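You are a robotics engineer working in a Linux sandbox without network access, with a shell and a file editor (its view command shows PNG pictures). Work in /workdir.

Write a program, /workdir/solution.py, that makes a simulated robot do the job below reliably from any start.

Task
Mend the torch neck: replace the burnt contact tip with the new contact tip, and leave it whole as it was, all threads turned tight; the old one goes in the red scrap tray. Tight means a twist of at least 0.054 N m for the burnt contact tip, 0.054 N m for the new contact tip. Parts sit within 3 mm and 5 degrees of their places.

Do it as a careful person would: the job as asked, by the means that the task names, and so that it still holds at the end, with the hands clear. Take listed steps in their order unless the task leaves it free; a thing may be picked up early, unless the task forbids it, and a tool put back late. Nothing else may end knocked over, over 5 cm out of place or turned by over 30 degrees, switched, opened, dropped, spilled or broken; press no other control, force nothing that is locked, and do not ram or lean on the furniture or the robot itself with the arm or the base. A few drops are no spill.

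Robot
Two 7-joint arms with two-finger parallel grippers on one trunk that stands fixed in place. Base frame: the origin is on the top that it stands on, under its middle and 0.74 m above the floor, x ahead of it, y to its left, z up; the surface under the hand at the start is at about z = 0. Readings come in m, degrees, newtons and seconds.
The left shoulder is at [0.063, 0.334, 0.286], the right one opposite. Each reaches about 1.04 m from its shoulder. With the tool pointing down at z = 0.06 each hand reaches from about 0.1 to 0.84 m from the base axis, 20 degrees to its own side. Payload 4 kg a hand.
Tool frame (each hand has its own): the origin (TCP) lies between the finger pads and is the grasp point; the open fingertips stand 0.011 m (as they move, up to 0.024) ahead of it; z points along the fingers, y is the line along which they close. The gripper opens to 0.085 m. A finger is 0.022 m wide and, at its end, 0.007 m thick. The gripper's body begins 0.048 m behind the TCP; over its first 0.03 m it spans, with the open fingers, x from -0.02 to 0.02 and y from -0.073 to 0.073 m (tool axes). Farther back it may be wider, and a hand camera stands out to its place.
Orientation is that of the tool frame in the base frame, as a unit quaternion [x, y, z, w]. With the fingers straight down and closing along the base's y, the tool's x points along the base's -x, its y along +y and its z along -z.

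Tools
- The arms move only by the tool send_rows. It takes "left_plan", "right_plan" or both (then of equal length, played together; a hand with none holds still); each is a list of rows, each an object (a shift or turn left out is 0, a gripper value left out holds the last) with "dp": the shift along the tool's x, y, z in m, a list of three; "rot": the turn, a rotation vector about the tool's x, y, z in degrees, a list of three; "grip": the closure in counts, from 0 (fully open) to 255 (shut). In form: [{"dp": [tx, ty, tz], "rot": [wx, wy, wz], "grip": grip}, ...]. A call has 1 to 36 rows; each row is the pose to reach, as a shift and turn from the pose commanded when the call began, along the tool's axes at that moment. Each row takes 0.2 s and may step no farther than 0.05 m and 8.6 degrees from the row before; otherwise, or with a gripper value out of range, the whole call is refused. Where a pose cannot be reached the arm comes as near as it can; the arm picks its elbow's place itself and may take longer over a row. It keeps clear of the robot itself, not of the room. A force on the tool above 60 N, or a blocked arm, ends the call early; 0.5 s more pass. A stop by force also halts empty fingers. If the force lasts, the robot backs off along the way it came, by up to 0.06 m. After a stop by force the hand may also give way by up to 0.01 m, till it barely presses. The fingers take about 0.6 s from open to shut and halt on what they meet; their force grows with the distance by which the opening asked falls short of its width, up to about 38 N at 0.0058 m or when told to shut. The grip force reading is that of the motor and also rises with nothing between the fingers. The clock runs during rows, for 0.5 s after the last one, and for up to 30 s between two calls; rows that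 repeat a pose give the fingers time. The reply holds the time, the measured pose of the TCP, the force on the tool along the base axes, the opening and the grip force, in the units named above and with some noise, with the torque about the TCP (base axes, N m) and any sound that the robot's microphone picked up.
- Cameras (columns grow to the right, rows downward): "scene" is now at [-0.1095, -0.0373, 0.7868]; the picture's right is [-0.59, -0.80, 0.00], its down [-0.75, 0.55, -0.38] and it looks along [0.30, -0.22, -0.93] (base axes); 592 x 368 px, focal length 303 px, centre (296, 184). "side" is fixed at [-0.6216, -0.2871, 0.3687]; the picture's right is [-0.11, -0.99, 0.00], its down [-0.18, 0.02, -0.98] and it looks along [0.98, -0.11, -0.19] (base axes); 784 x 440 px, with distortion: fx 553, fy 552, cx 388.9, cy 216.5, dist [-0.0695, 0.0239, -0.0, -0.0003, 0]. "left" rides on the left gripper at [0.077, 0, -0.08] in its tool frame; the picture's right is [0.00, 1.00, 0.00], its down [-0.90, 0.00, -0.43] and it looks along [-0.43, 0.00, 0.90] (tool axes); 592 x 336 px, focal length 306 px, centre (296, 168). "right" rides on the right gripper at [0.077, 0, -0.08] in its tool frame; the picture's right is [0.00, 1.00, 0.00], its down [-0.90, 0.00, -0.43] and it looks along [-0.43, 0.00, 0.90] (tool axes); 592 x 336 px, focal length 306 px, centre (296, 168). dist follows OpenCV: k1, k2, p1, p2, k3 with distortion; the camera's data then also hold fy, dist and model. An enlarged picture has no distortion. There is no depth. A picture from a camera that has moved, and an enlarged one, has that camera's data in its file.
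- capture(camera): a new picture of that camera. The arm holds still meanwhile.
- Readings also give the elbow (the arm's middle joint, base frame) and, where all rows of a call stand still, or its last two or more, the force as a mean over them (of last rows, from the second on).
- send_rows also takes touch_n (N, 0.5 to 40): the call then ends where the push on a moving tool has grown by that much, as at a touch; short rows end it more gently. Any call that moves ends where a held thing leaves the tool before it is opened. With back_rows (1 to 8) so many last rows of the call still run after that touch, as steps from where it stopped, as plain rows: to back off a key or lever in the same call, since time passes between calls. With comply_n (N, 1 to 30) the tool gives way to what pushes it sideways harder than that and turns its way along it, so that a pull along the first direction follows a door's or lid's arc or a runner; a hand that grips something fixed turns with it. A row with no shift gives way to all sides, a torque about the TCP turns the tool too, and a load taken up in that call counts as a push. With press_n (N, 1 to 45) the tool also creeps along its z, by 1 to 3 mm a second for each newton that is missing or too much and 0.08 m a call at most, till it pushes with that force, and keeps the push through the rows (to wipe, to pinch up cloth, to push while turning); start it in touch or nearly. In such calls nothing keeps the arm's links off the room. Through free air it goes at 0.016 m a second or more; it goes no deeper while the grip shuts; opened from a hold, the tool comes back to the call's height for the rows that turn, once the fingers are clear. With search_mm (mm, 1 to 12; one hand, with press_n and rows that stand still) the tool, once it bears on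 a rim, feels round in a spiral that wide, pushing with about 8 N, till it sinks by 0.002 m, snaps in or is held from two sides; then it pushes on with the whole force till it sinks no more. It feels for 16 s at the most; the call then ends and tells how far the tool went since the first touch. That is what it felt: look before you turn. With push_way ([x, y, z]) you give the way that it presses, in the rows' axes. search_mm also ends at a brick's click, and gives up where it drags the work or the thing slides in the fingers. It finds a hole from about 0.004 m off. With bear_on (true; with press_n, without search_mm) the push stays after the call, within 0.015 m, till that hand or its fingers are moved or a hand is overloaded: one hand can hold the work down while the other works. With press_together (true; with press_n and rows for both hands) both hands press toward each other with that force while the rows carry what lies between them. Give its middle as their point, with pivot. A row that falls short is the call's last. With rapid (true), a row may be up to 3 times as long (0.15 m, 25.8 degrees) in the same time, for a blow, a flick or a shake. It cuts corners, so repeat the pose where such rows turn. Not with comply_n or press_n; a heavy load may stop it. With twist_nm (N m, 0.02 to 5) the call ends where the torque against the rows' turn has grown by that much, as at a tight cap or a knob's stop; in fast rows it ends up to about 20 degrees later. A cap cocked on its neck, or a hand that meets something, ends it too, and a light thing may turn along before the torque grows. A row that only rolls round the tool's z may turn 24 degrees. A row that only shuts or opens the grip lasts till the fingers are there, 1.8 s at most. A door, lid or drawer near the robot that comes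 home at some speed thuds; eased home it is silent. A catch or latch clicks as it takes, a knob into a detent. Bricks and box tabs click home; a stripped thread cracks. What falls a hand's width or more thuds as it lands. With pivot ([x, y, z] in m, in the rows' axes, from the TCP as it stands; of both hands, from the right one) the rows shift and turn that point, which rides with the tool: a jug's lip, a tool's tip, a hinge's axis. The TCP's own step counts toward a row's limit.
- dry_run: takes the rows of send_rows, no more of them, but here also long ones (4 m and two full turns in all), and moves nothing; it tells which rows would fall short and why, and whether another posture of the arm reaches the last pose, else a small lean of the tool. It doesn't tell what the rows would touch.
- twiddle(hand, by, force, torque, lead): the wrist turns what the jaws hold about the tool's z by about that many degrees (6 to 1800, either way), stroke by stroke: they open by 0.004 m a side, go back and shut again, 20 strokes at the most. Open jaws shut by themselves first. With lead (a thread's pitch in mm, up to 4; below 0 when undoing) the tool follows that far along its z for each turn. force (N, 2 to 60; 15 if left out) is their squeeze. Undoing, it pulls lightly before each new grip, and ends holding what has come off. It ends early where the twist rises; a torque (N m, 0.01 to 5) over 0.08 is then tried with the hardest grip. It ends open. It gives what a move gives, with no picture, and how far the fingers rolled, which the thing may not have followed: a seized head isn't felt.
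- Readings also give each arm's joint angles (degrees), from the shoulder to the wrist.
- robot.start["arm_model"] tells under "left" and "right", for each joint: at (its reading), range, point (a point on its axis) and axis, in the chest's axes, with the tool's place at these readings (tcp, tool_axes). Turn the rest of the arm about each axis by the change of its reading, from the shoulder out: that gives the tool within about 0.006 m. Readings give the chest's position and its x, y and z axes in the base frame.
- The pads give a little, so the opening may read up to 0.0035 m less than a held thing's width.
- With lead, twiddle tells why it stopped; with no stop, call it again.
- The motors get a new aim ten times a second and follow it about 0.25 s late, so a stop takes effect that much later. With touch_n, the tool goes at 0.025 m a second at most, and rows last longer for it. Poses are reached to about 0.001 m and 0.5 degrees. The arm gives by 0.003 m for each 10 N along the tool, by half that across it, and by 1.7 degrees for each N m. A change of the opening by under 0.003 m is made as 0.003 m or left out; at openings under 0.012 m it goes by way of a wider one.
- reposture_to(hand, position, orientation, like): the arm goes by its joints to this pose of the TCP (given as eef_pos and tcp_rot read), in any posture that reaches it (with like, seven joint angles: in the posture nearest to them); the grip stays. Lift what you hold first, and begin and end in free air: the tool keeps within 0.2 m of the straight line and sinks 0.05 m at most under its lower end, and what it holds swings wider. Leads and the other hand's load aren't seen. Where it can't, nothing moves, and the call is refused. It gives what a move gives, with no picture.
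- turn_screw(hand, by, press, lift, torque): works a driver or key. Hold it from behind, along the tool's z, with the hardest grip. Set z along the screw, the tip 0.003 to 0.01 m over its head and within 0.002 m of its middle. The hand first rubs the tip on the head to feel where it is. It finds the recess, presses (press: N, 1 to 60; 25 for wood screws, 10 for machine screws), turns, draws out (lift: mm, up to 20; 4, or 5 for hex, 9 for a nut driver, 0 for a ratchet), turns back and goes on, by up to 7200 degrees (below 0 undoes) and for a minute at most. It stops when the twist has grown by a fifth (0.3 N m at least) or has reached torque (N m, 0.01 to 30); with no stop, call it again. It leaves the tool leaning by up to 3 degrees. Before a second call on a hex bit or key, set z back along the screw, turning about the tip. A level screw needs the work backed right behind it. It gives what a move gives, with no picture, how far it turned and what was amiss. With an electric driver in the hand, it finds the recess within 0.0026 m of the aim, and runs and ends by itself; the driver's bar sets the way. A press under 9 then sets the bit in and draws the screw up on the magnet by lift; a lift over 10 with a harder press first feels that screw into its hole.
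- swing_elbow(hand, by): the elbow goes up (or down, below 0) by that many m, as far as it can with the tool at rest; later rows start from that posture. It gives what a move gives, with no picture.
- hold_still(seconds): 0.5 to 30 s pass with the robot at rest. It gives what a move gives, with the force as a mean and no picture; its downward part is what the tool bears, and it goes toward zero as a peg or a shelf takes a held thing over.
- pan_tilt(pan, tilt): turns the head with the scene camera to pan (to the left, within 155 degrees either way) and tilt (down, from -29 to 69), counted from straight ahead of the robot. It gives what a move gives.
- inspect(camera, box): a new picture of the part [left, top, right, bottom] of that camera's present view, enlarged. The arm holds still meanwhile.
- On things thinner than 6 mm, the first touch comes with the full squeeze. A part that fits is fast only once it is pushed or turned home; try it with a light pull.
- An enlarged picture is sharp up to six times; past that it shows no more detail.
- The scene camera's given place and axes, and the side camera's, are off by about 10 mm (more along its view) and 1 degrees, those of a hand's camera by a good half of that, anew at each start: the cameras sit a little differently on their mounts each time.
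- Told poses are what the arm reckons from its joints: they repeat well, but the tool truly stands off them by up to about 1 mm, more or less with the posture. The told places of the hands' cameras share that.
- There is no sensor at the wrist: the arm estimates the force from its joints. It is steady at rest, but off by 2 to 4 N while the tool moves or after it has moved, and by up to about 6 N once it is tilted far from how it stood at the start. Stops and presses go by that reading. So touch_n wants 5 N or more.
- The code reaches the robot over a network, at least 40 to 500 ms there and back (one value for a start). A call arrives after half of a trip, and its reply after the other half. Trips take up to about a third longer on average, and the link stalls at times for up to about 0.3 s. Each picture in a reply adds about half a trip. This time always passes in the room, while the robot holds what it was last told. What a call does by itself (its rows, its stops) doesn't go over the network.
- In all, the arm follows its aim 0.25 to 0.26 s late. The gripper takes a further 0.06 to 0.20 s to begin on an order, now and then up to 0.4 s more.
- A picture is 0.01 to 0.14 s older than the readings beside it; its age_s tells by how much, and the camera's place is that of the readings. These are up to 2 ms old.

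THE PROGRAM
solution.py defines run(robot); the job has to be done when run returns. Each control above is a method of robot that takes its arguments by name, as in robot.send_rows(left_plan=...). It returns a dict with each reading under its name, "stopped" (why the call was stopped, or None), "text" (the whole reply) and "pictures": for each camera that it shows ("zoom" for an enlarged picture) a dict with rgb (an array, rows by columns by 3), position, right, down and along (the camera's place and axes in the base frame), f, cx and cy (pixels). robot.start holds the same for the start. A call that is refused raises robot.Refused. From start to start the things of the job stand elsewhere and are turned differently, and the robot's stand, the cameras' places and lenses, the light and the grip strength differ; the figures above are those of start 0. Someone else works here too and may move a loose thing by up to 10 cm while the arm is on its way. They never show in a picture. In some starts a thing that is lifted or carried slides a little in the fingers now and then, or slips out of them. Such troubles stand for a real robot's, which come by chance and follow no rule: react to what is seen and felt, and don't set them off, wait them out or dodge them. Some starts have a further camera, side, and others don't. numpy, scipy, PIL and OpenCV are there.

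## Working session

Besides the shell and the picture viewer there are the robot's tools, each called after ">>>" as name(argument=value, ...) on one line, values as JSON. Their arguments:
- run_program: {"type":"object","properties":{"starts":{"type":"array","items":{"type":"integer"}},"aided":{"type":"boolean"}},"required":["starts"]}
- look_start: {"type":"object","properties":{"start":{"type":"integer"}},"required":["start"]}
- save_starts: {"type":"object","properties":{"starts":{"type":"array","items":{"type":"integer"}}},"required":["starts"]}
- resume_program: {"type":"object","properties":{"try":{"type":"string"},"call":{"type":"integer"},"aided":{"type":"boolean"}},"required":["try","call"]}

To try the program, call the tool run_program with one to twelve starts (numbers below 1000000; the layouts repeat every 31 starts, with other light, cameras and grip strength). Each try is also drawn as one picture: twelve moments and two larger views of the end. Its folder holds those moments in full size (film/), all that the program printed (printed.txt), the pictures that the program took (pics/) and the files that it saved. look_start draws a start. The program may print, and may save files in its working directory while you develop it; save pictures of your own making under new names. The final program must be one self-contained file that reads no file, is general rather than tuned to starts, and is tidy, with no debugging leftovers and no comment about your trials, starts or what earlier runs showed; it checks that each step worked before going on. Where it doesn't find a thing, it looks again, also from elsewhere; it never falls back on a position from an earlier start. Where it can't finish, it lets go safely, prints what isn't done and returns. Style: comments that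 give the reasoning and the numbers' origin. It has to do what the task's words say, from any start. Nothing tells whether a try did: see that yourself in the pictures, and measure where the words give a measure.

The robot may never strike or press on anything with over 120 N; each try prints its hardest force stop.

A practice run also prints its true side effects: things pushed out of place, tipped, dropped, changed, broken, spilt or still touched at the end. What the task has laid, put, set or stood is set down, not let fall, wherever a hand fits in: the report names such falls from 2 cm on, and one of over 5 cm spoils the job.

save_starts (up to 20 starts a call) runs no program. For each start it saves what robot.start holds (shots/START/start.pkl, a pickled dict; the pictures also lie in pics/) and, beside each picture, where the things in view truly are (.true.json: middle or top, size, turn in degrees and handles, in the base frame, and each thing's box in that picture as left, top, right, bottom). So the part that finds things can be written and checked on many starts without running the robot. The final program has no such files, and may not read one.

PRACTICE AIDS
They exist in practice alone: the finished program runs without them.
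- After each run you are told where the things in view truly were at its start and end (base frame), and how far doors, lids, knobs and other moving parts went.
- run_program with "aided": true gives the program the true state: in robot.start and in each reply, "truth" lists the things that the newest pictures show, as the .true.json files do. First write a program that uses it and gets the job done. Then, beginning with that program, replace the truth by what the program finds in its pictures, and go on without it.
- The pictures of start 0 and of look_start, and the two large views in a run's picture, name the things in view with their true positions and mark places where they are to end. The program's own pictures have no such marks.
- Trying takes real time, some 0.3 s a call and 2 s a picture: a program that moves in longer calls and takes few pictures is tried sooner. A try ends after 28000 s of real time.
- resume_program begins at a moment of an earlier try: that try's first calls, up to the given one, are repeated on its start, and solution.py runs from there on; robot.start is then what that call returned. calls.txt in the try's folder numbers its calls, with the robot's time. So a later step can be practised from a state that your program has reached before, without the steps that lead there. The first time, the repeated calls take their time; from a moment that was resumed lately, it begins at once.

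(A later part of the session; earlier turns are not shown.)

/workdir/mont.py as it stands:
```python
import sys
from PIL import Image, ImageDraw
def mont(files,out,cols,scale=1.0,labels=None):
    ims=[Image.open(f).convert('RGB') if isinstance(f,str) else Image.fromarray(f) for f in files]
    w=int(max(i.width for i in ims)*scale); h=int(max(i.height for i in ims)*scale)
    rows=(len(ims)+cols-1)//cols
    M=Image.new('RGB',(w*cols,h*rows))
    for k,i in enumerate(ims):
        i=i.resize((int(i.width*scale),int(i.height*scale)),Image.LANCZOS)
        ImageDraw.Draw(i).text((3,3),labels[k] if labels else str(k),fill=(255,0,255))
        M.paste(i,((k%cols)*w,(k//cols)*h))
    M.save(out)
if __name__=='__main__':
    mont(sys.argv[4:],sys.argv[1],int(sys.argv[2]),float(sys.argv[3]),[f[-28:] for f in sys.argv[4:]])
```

View /workdir/v/a.png

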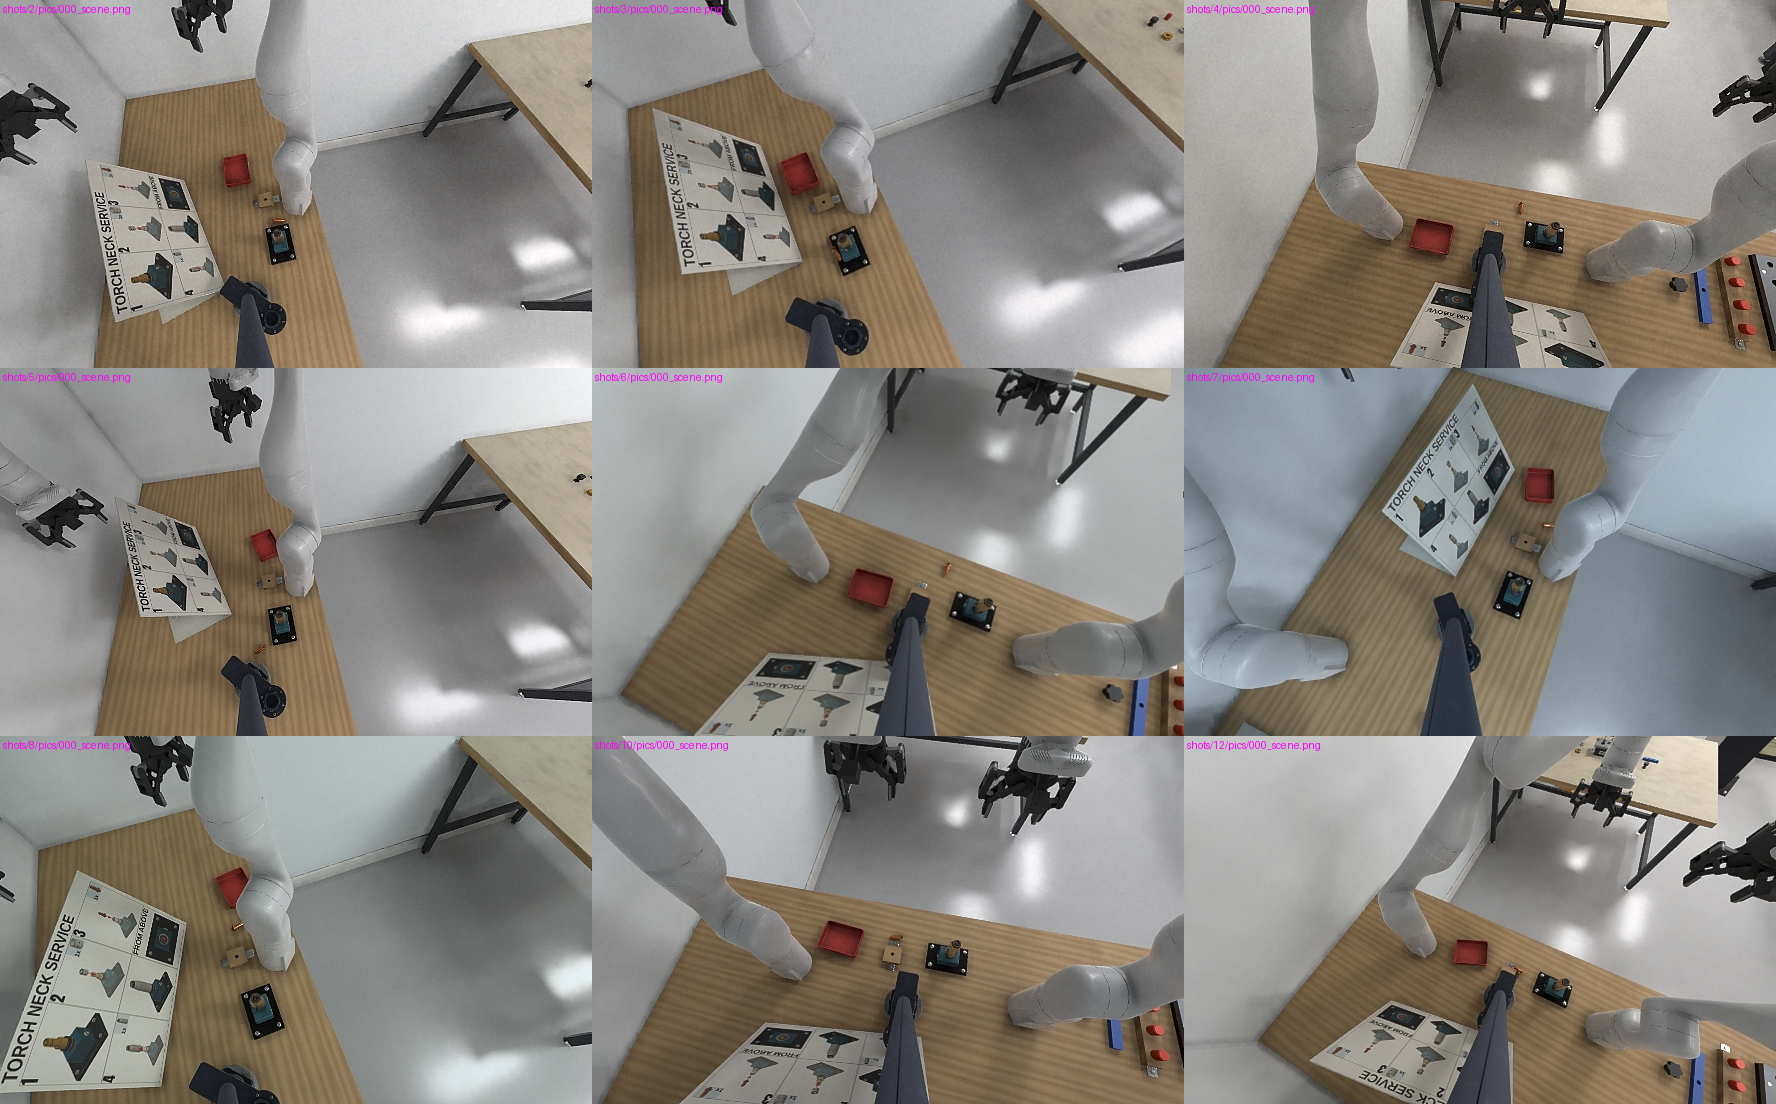

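View /workdir/v/b.png

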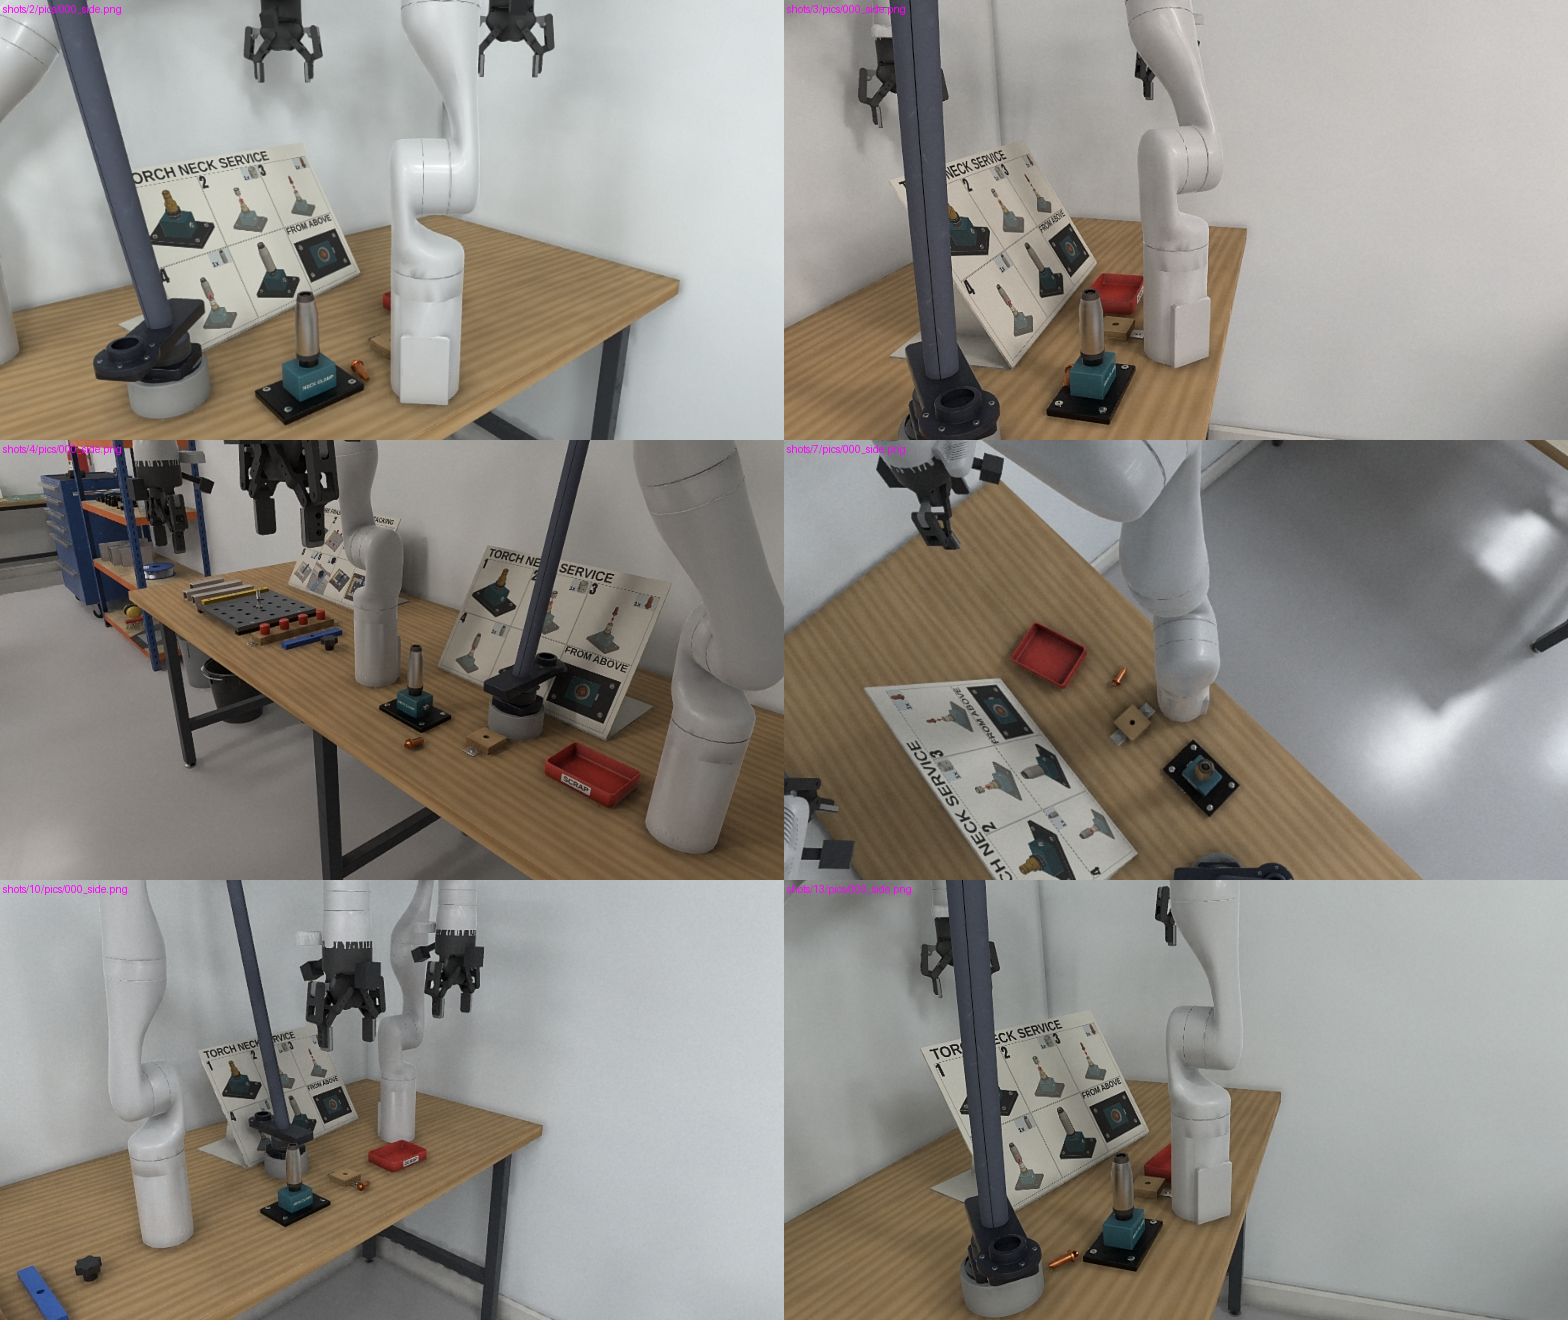

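```bash
cd /workdir; cat > solution.py <<'E'
import numpy as np
def run(robot):
    print([m for m in dir(robot) if not m.startswith('_')])
    r=robot.inspect(camera='scene', box=[130,40,250,150]); print(r['text'], {k:v for k,v in r['pictures']['zoom'].items() if k!='rgb'}, r['pictures']['zoom']['rgb'].shape, list(r))
    for b in ([60,170,190,270],[160,170,290,270],[110,260,240,360],[200,230,330,330],[190,290,330,440],[215,355,255,390]):
        r=robot.inspect(camera='side', box=b); print({k:v for k,v in r['pictures']['zoom'].items() if k!='rgb'}, r['pictures']['zoom']['rgb'].shape)
    for b in ([255,200,335,265],[275,155,335,200]):
        r=robot.inspect(camera='scene', box=b); print({k:v for k,v in r['pictures']['zoom'].items() if k!='rgb'}, r['pictures']['zoom']['rgb'].shape)
    print(robot.start.get('truth'))
E
```

```text
(no output)
```

>>> run_program(starts=[0], aided=true)

```text
start 0: the program ran to its end; ended at 5 s after 9 calls; force stops 0; side effects: none; picture: runs/004_start0/film.png
truly, at the start (base frame, m): new contact tip middle [0.113, -0.144, 0.008], turned -159.0 degrees; torch nozzle middle [0.025, -0.18, 0.103], turned -45.0 degrees; scrap top [0.205, -0.433, 0.004], turned -39.0 degrees; leaflet middle [0.355, -0.051, 0.133], turned -28.0 degrees
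truly, at the end (base frame, m): new contact tip middle [0.113, -0.144, 0.008], turned -159.0 degrees; torch nozzle middle [0.025, -0.18, 0.103], turned -45.0 degrees; scrap top [0.205, -0.433, 0.004], turned -39.0 degrees; leaflet middle [0.355, -0.051, 0.133], turned -28.0 degrees
7]), 'right': array([-0.1071, -0.9943,  0.    ]), 'down': array([-0.1848,  0.0199, -0.9826]), 'along': array([ 0.9769, -0.1052, -0.1858]), 'f': 2390.5, 'cx': 1552.7, 'cy': 206.1, 'age_s': 0.028} (443, 784, 3)
{'position': array([-0.6216, -0.2871,  0.3687]), 'right': array([-0.1071, -0.9943,  0.    ]), 'down': array([-0.1848,  0.0199, -0.9826]), 'along': array([ 0.9769, -0.1052, -0.1858]), 'f': 2420.4, 'cx': 1115.7, 'cy': 206.0, 'age_s': 0.03} (443, 784, 3)
{'position': array([-0.6216, -0.2871,  0.3687]), 'right': array([-0.1071, -0.9943,  0.    ]), 'down': array([-0.1848,  0.0199, -0.9826]), 'along': array([ 0.9769, -0.1052, -0.1858]), 'f': 2382.7, 'cx': 1327.6, 'cy': -188.9, 'age_s': 0.023} (443, 784, 3)
{'position': array([-0.6216, -0.2871,  0.3687]), 'right': array([-0.1071, -0.9943,  0.    ]), 'down': array([-0.1848,  0.0199, -0.9826]), 'along': array([ 0.9769, -0.1052, -0.1858]), 'f': 2418.4, 'cx': 938.1, 'cy': -59.3, 'age_s': 0.025} (443, 784, 3)
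{'position': array([-0.6216, -0.2871,  0.3687]), 'right': array([-0.1071, -0.9943,  0.    ]), 'down': array([-0.1848,  0.0199, -0.9826]), 'along': array([ 0.9769, -0.1052, -0.1858]), 'f': 1588.0, 'cx': 767.7, 'cy': -212.1, 'age_s': 0.018} (443, 784, 3)
{'position': array([-0.6216, -0.2871,  0.3687]), 'right': array([-0.1071, -0.9943,  0.    ]), 'down': array([-0.1848,  0.0199, -0.9826]), 'along': array([ 0.9769, -0.1052, -0.1858]), 'f': 6759.2, 'cx': 2293.2, 'cy': -1709.6, 'age_s': 0.02} (443, 784, 3)
{'position': array([-0.1095, -0.0373,  0.7868]), 'right': array([-0.5937, -0.8047,  0.    ]), 'down': array([-0.7454,  0.5501, -0.3765]), 'along': array([ 0.3029, -0.2235, -0.9264]), 'f': 1715.5, 'cx': 301.7, 'cy': -90.6, 'age_s': 0.025} (368, 592, 3)
{'position': array([-0.1095, -0.0373,  0.7868]), 'right': array([-0.5937, -0.8047,  0.    ]), 'down': array([-0.7454,  0.5501, -0.3765]), 'along': array([ 0.3029, -0.2235, -0.9264]), 'f': 2477.9, 'cx': 222.4, 'cy': 237.2, 'age_s': 0.018} (368, 592, 3)
[{'name': 'new contact tip', 'centre': [0.113, -0.144, 0.008], 'size': [0.019, 0.019, 0.042], 'yaw': -159.0, 'tilt': 98, 'foot_top_z': [-0.006, 0.021]}, {'name': 'torch nozzle', 'centre': [0.025, -0.18, 0.103], 'size': [0.03, 0.03, 0.078], 'yaw': -45.0, 'tilt': 0, 'foot_top_z': [0.064, 0.142]}, {'name': 'scrap', 'top': [0.205, -0.433, 0.004], 'size': [0.114, 0.084], 'yaw': -39.0}, {'name': 'leaflet', 'centre': [0.355, -0.051, 0.133], 'size': [0.42, 0.193, 0.265], 'yaw': -28.0, 'tilt': 0, 'foot_top_z': [0.0, 0.265]}]
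```

```bash
cd /workdir; ls runs/004_start0 runs/004_start0/pics; head -c 2500 runs/004_start0/printed.txt; cat runs/004_start0/calls.txt; python3 mont.py v/a.png 2 1.0 $(ls runs/004_start0/pics/*zoom*.png | tail -8)
```

```text
runs/004_start0:
calls.txt
film
film.png
pics
printed.txt
solution.py

runs/004_start0/pics:
000_left.json
000_left.png
000_right.json
000_right.png
000_scene.json
000_scene.png
000_side.json
000_side.png
001_zoom.json
001_zoom.png
002_zoom.json
002_zoom.png
003_zoom.json
003_zoom.png
004_zoom.json
004_zoom.png
005_zoom.json
005_zoom.png
006_zoom.json
006_zoom.png
007_zoom.json
007_zoom.png
008_zoom.json
008_zoom.png
009_zoom.json
009_zoom.png
['Refused', 'start']
3.35 times; it has an f, cx and cy of its own {'position': array([-0.1095, -0.0373,  0.7868]), 'right': array([-0.5938, -0.8046,  0.    ]), 'down': array([-0.7454,  0.5501, -0.3765]), 'along': array([ 0.3029, -0.2235, -0.9264]), 'f': 1013.7, 'cx': 650.6, 'cy': 481.7, 'age_s': 0.037} (368, 592, 3) ['stopped', 'text', '3.35 times; it has an f, cx and cy of its own', 'truth', 'pictures']
{'position': array([-0.6216, -0.2871,  0.3687]), 'right': array([-0.1071, -0.9943,  0.    ]), 'down': array([-0.1848,  0.0199, -0.9826]), 'along': array([ 0.9769, -0.1052, -0.1858]), 'f': 2390.5, 'cx': 1552.7, 'cy': 206.1, 'age_s': 0.028} (443, 784, 3)
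{'position': array([-0.6216, -0.2871,  0.3687]), 'right': array([-0.1071, -0.9943,  0.    ]), 'down': array([-0.1848,  0.0199, -0.9826]), 'along': array([ 0.9769, -0.1052, -0.1858]), 'f': 2420.4, 'cx': 1115.7, 'cy': 206.0, 'age_s': 0.03} (443, 784, 3)
{'position': array([-0.6216, -0.2871,  0.3687]), 'right': array([-0.1071, -0.9943,  0.    ]), 'down': array([-0.1848,  0.0199, -0.9826]), 'along': array([ 0.9769, -0.1052, -0.1858]), 'f': 2382.7, 'cx': 1327.6, 'cy': -188.9, 'age_s': 0.023} (443, 784, 3)
{'position': array([-0.6216, -0.2871,  0.3687]), 'right': array([-0.1071, -0.9943,  0.    ]), 'down': array([-0.1848,  0.0199, -0.9826]), 'along': array([ 0.9769, -0.1052, -0.1858]), 'f': 2418.4, 'cx': 938.1, 'cy': -59.3, 'age_s': 0.025} (443, 784, 3)
{'position': array([-0.6216, -0.2871,  0.3687]), 'right': array([-0.1071, -0.9943,  0.    ]), 'down': array([-0.1848,  0.0199, -0.9826]), 'along': array([ 0.9769, -0.1052, -0.1858]), 'f': 1588.0, 'cx': 767.7, 'cy': -212.1, 'age_s': 0.018} (443, 784, 3)
{'position': array([-0.6216, -0.2871,  0.3687]), 'right': array([-0.1071, -0.9943,  0.    ]), 'down': array([-0.1848,  0.0199, -0.9826]), 'along': array([ 0.9769, -0.1052, -0.1858]), 'f': 6759.2, 'cx': 2293.2, 'cy': -1709.6, 'age_s': 0.02} (443, 784, 3)
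{'position': array([-0.1095, -0.0373,  0.7868]), 'right': array([-0.5937, -0.8047,  0.    ]), 'down': array([-0.7454,  0.5501, -0.3765]), 'along': array([ 0.3029, -0.2235, -0.9264]), 'f': 1715.5, 'cx': 301.7, 'cy': -90.6, 'age_s': 0.025} (368, 592, 3)
{'position': array([-0.1095, -0.0373,  0.7868]), 'right': array([-0.5937, -0.8047,  0.    ]), 'down': array([-0.7454,  0.5501, -0.3765]), 'along': array([ 0.3029, -0.2235, -0.9264]), 'f': 2477.9, 'cx': 222.4, 'cy': 237.2, 'age_s': 0.018} (368, 592, 3)
[{'name': 'new contact tip', 'centre': [0.113, -0.144, 0.008], 'size'1 0.2 s inspect
2 0.8 s inspect
3 1.4 s inspect
4 2.0 s inspect
5 2.6 s inspect
6 3.2 s inspect
7 3.8 s inspect
8 4.4 s inspect
9 5.0 s inspect
```

View /workdir/v/a.png

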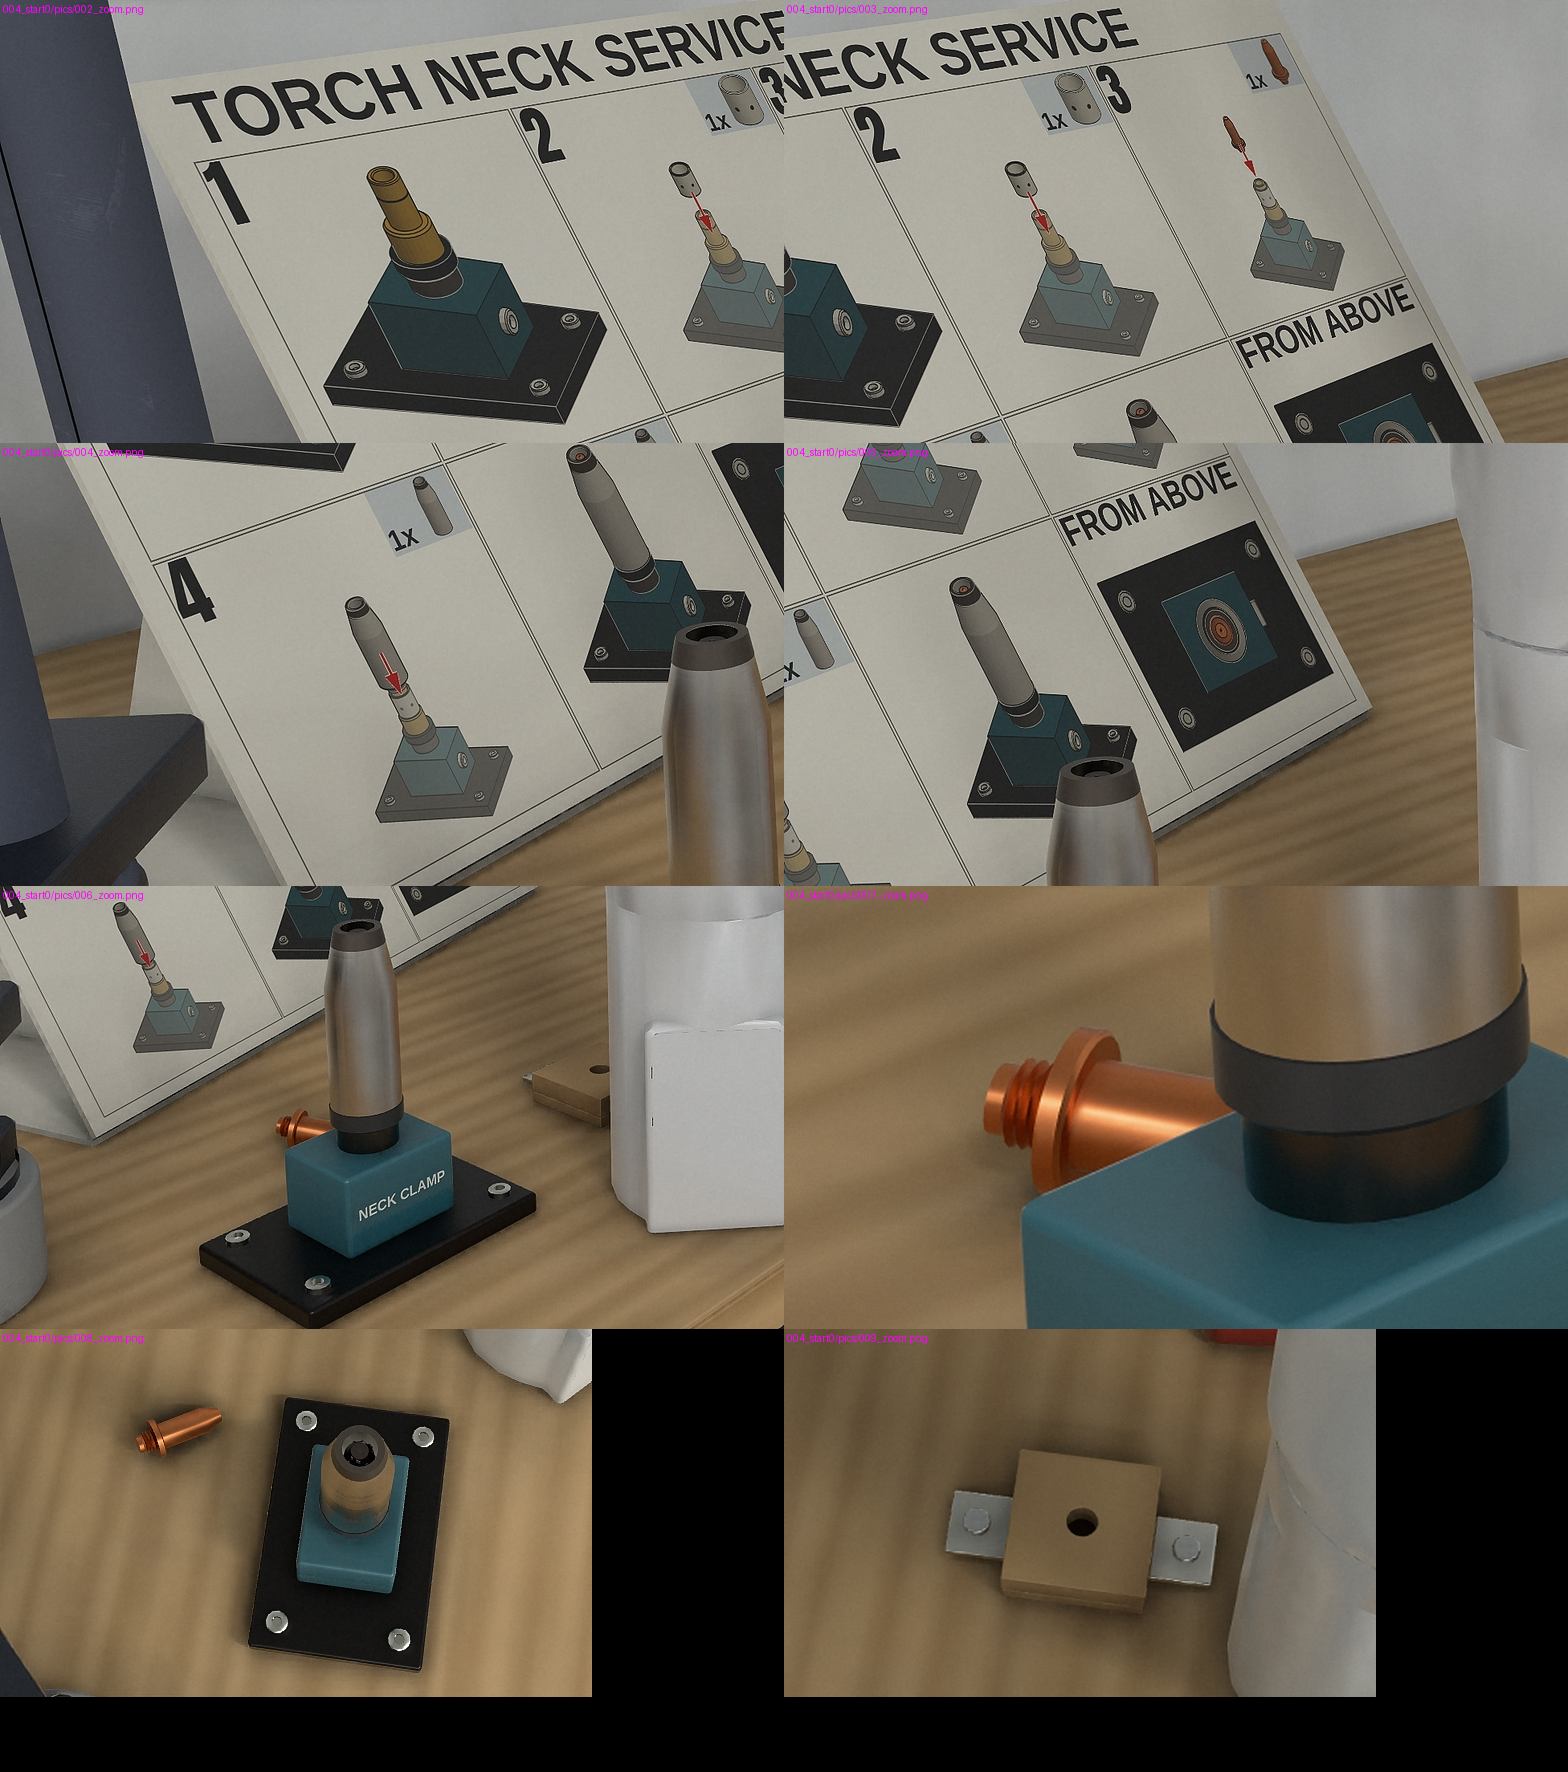

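```bash
cd /workdir; cat > crop.py <<'E'
import json,pickle,glob,os,numpy as np,cv2
from mont import mont
ims=[];lab=[]
for s in range(31):
    d=pickle.load(open(f'shots/{s}/start.pkl','rb'))
    th={t['name']:t for t in json.load(open(f'shots/{s}/pics/000_scene.true.json'))['things']}
    c=d['pictures']['scene']; p=np.array(th['new contact tip']['centre'])-c['position']
    u=c['cx']+c['f']*(p@c['right'])/(p@c['along']); v=c['cy']+c['f']*(p@c['down'])/(p@c['along'])
    im=cv2.getRectSubPix(c['rgb'],(64,64),(u,v)); ims.append(cv2.resize(im,None,fx=3,fy=3,interpolation=cv2.INTER_CUBIC)); lab.append(str(s))
mont(ims,'v/a.png',8,1.0,lab)
E
python3 crop.py
cat > solution.py <<'E'
import numpy as np
def show(r):
    print({k:v for k,v in r.items() if k not in('pictures','text','truth')}); print(r['text'][-300:]); print(list(r.get('pictures',{})))
def run(robot):
    r=robot.inspect(camera='side', box=[100,0,360,150])
    r=robot.inspect(camera='side', box=[440,0,680,135])
    r=robot.inspect(camera='side', box=[260,240,420,330])
    r=robot.dry_run(left_plan=[{'dp':[0.35,-0.1,0.2]}]); show(r)
    r=robot.dry_run(right_plan=[{'dp':[0.28,0.3,0.25]}]); show(r)
    r=robot.send_rows(left_plan=[{'dp':[0,0,0.0],'grip':220}]); show(r)
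    r=robot.inspect(camera='side', box=[100,0,360,150])
    r=robot.pan_tilt(pan=0,tilt=60); show(r)
    r=robot.reposture_to(hand='left',position=[0.3,0.0,0.25],orientation=[0,1,0,0]); show(r)
    r=robot.capture(camera='side'); show(r)
    r=robot.hold_still(seconds=0.5); show(r)
E
```

```text
(no output)
```

>>> run_program(starts=[1], aided=true)

```text
start 1: the program ran to its end; ended at 8 s after 11 calls; force stops 0; side effects: none; picture: runs/005_start1/film.png
truly, at the start (base frame, m): new contact tip middle [0.017, -0.12, 0.008], turned -90.0 degrees; torch nozzle middle [0.11, -0.155, 0.103], turned 90.0 degrees; scrap top [0.018, 0.151, 0.004], turned 108.0 degrees
truly, at the end (base frame, m): new contact tip middle [0.017, -0.12, 0.008], turned -90.0 degrees; torch nozzle middle [0.11, -0.155, 0.103], turned 90.0 degrees; scrap top [0.018, 0.151, 0.004], turned 108.0 degrees; red scrap tray middle [0.018, 0.151, 0.013], turned 108.0 degrees
-0.3338, 0.7021]
chest position: [0.0, 0.0, 0.2859]
chest axes: [[1.0, 0.0, 0.0], [0.0, 1.0, 0.0], [0.0, 0.0, 1.0]]
head pan, tilt: [0.0, 60.1]
[]
{'stopped': None, 'time_s': 6.7, 'left_eef_pos': [0.2995, 0.0003, 0.2499], 'left_tcp_rot': [0.0, 1.0, -0.002, 0.001], 'left_ft_force': [1.3, 0.0, -2.0], 'left_moment': [0.02, 0.19, 0.04], 'left_gripper_width': 0.0117, 'left_grasp_force': 0.1, 'left_joint angles': [43.6, 17.4, -13.4, 97.4, 4.3, 65.6, 121.8], 'left_elbow': [0.154, 0.2481, 0.6881], 'right_eef_pos': [0.3922, -0.4898, 0.3698], 'right_tcp_rot': [-0.001, 1.0, -0.001, 0.001], 'right_ft_force': [0.1, 0.0, -0.1], 'right_moment': [0.01, 0.01, 0.0], 'right_gripper_width': 0.0853, 'right_grasp_force': 0.1, 'right_joint angles': [2.6, 7.6, 33.5, 87.9, -4.2, 85.7, -149.0], 'right_elbow':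 [0.1191, -0.3338, 0.7021], 'chest position': [0.0, 0.0, 0.2859], 'chest axes': [[1.0, 0.0, 0.0], [0.0, 1.0, 0.0], [0.0, 0.0, 1.0]], 'head pan, tilt': [0.0, 60.0]}
t: [0.01, 0.01, 0.0]
right_gripper_width: 0.0853
right_grasp_force: 0.1
right_joint angles: [2.6, 7.6, 33.5, 87.9, -4.2, 85.7, -149.0]
right_elbow: [0.1191, -0.3338, 0.7021]
chest position: [0.0, 0.0, 0.2859]
chest axes: [[1.0, 0.0, 0.0], [0.0, 1.0, 0.0], [0.0, 0.0, 1.0]]
head pan, tilt: [0.0, 60.0]
[]
{'stopped': None, 'taken': ''}
taken
['side']
{'stopped': None, 'time_s': 8.0, 'left_eef_pos': [0.2998, 0.0003, 0.2497], 'left_tcp_rot': [0.0, 1.0, -0.001, 0.0], 'left_ft_force': [1.4, 0.0, -2.0], 'left_mean force': [1.4, 0.01, -1.98], 'left_moment': [0.03, 0.2, 0.05], 'left_gripper_width': 0.0117, 'left_grasp_force': 0.0, 'left_joint angles': [43.6, 17.4, -13.4, 97.3, 4.3, 65.6, 121.8], 'left_elbow': [0.154, 0.2481, 0.6881], 'right_eef_pos': [0.3922, -0.4898, 0.3698], 'right_tcp_rot': [-0.001, 1.0, -0.001, 0.001], 'right_ft_force': [0.1, 0.0, 0.1], 'right_mean force': [0.01, -0.03, 0.06], 'right_moment': [-0.01, 0.01, 0.0], 'right_gripper_width': 0.0853, 'right_grasp_force': 0.0, 'right_joint angles': [2.6, 7.6, 33.4, 87.9, -4.2, 85.7, -149.0], 'right_elbow': [0.1191, -0.3338, 0.7021], 'chest position': [0.0, 0.0, 0.2859], 'chest axes': [[1.0, 0.0, 0.0], [0.0, 1.0, 0.0], [0.0, 0.0, 1.0]], 'head pan, tilt': [0.0, 60.0]}
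: [-0.01, 0.01, 0.0]
right_gripper_width: 0.0853
right_grasp_force: 0.0
right_joint angles: [2.6, 7.6, 33.4, 87.9, -4.2, 85.7, -149.0]
right_elbow: [0.1191, -0.3338, 0.7021]
chest position: [0.0, 0.0, 0.2859]
chest axes: [[1.0, 0.0, 0.0], [0.0, 1.0, 0.0], [0.0, 0.0, 1.0]]
head pan, tilt: [0.0, 60.0]
[]
```

View /workdir/v/a.png

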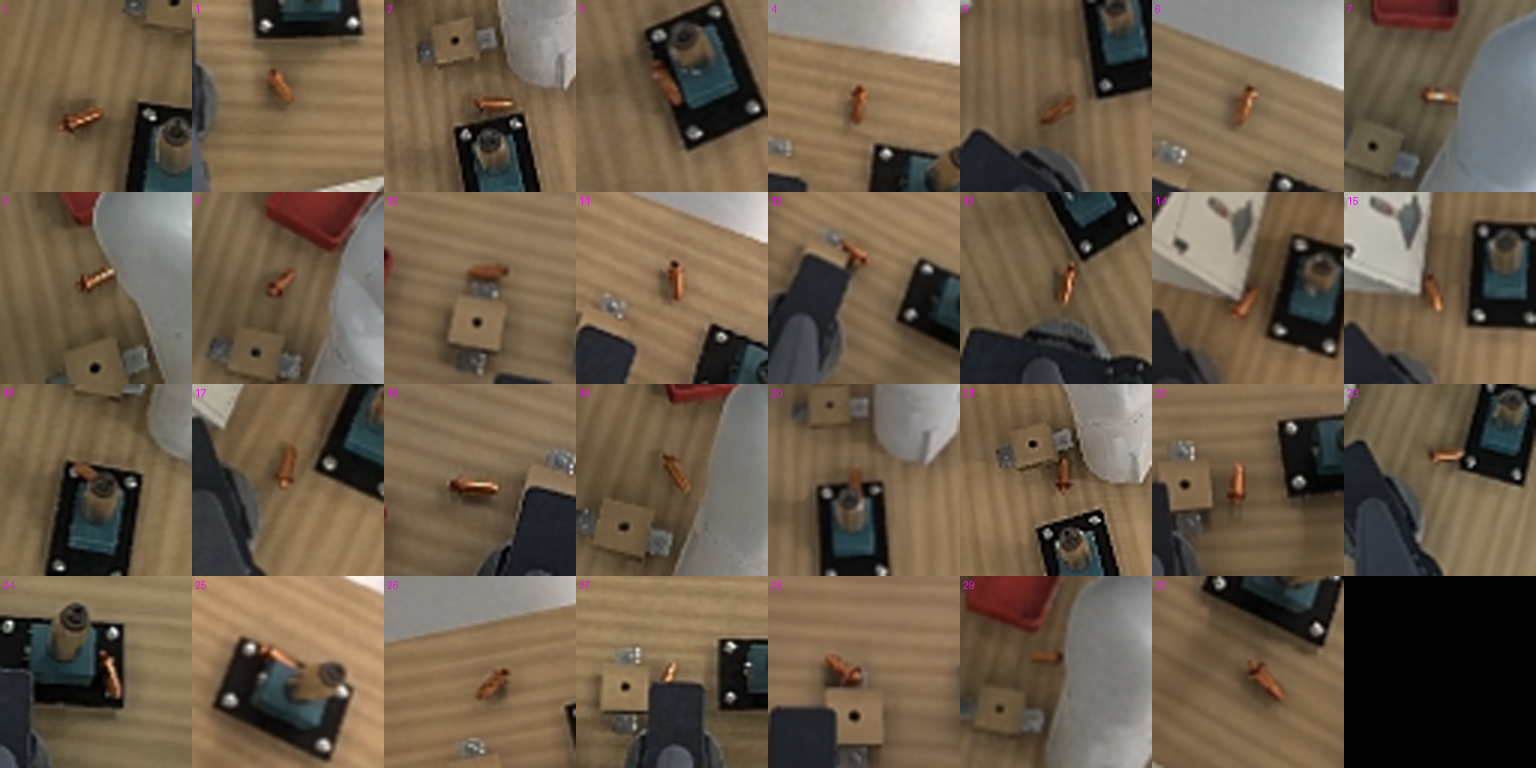

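```bash
cd /workdir; head -c 2600 runs/005_start1/printed.txt; ls runs/005_start1/pics | grep png; python3 mont.py v/a.png 2 1.0 runs/005_start1/pics/*zoom*.png $(ls runs/005_start1/pics/*side.png | tail -1)  $(ls runs/005_start1/pics/*left.png | tail -1)
```

```text
{'stopped': None, 'every row is in reach': ''}
every row is in reach
[]
{'stopped': None, 'right hand would fall short': "row 1 (row 1: the arm would meet the robot's body; short by 0.176 m and 0.0 degrees; no clear posture reaches the last pose from here; it does with the tool turned by [-15.0, 0.0, 0.0] degrees about the base axes)"}
right hand would fall short: row 1 (row 1: the arm would meet the robot's body; short by 0.176 m and 0.0 degrees; no clear posture reaches the last pose from here; it does with the tool turned by [-15.0, 0.0, 0.0] degrees about the base axes)
[]
{'stopped': None, 'time_s': 2.0, 'left_eef_pos': [0.4572, -0.0484, 0.4055], 'left_tcp_rot': [0.0, 1.0, 0.0, 0.0], 'left_ft_force': [0.0, 0.0, 0.0], 'left_mean force': [-0.02, 0.0, 0.01], 'left_moment': [0.01, 0.0, 0.0], 'left_gripper_width': 0.0117, 'left_grasp_force': 0.0, 'left_joint angles': [45.9, 35.9, 6.8, 37.8, -4.1, 106.5, 138.5], 'left_elbow': [0.2359, 0.1558, 0.626], 'right_eef_pos': [0.3922, -0.4898, 0.3698], 'right_tcp_rot': [-0.001, 1.0, -0.001, 0.001], 'right_ft_force': [0.1, 0.1, 0.1], 'right_mean force': [-0.01, 0.01, 0.02], 'right_moment': [-0.01, 0.01, 0.0], 'right_gripper_width': 0.0853, 'right_grasp_force': 0.1, 'right_joint angles': [2.6, 7.6, 33.5, 87.9, -4.2, 85.7, -149.0], 'right_elbow': [0.1191, -0.3338, 0.7021], "left joints allow a turn about the tool's z of": [40.0, -330.0], 'chest position': [0.0, 0.0, 0.2859], 'chest axes': [[1.0, 0.0, 0.0], [0.0, 1.0, 0.0], [0.0, 0.0, 1.0]], 'head pan, tilt': [-0.9, 71.2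]}
ce: 0.1
right_joint angles: [2.6, 7.6, 33.5, 87.9, -4.2, 85.7, -149.0]
right_elbow: [0.1191, -0.3338, 0.7021]
left joints allow a turn about the tool's z of: [40.0, -330.0]
chest position: [0.0, 0.0, 0.2859]
chest axes: [[1.0, 0.0, 0.0], [0.0, 1.0, 0.0], [0.0, 0.0, 1.0]]
head pan, tilt: [-0.9, 71.2]
[]
{'stopped': None, 'time_s': 3.4, 'left_eef_pos': [0.4572, -0.0484, 0.4055], 'left_tcp_rot': [0.0, 1.0, 0.0, 0.0], 'left_ft_force': [0.0, 0.0, 0.1], 'left_moment': [0.0, -0.01, -0.01], 'left_gripper_width': 0.0117, 'left_grasp_force': 0.0, 'left_joint angles': [45.9, 35.9, 6.8, 37.8, -4.1, 106.5, 138.5], 'left_elbow': [0.2359, 0.1558, 0.626], 'right_eef_pos': [0.3922, -0.4898, 0.3698], 'right_tcp_rot': [-0.001, 1.0, -0.001, 0.001], 'right_ft_force': [0.0, 0.0, 0.0], 'right_moment': [0.01, 0.0, 0.0], 'right_gripper_width': 0.0853, 'right_grasp_force': 0.1, 'right_joint angles': [2.6, 7.6, 33.5, 87.9, -4.2, 85.7, -149.0], 'right_elbow': [0.1191, -0.3338, 0.7021], 'chest position': [0.0, 0.0, 0.2859], 'chest axes': [[1.0, 0.0, 0.0], [0.0, 1.0, 0.0], [0.0,000_left.png
000_right.png
000_scene.png
000_side.png
001_zoom.png
002_zoom.png
003_zoom.png
007_zoom.png
011_side.png
```

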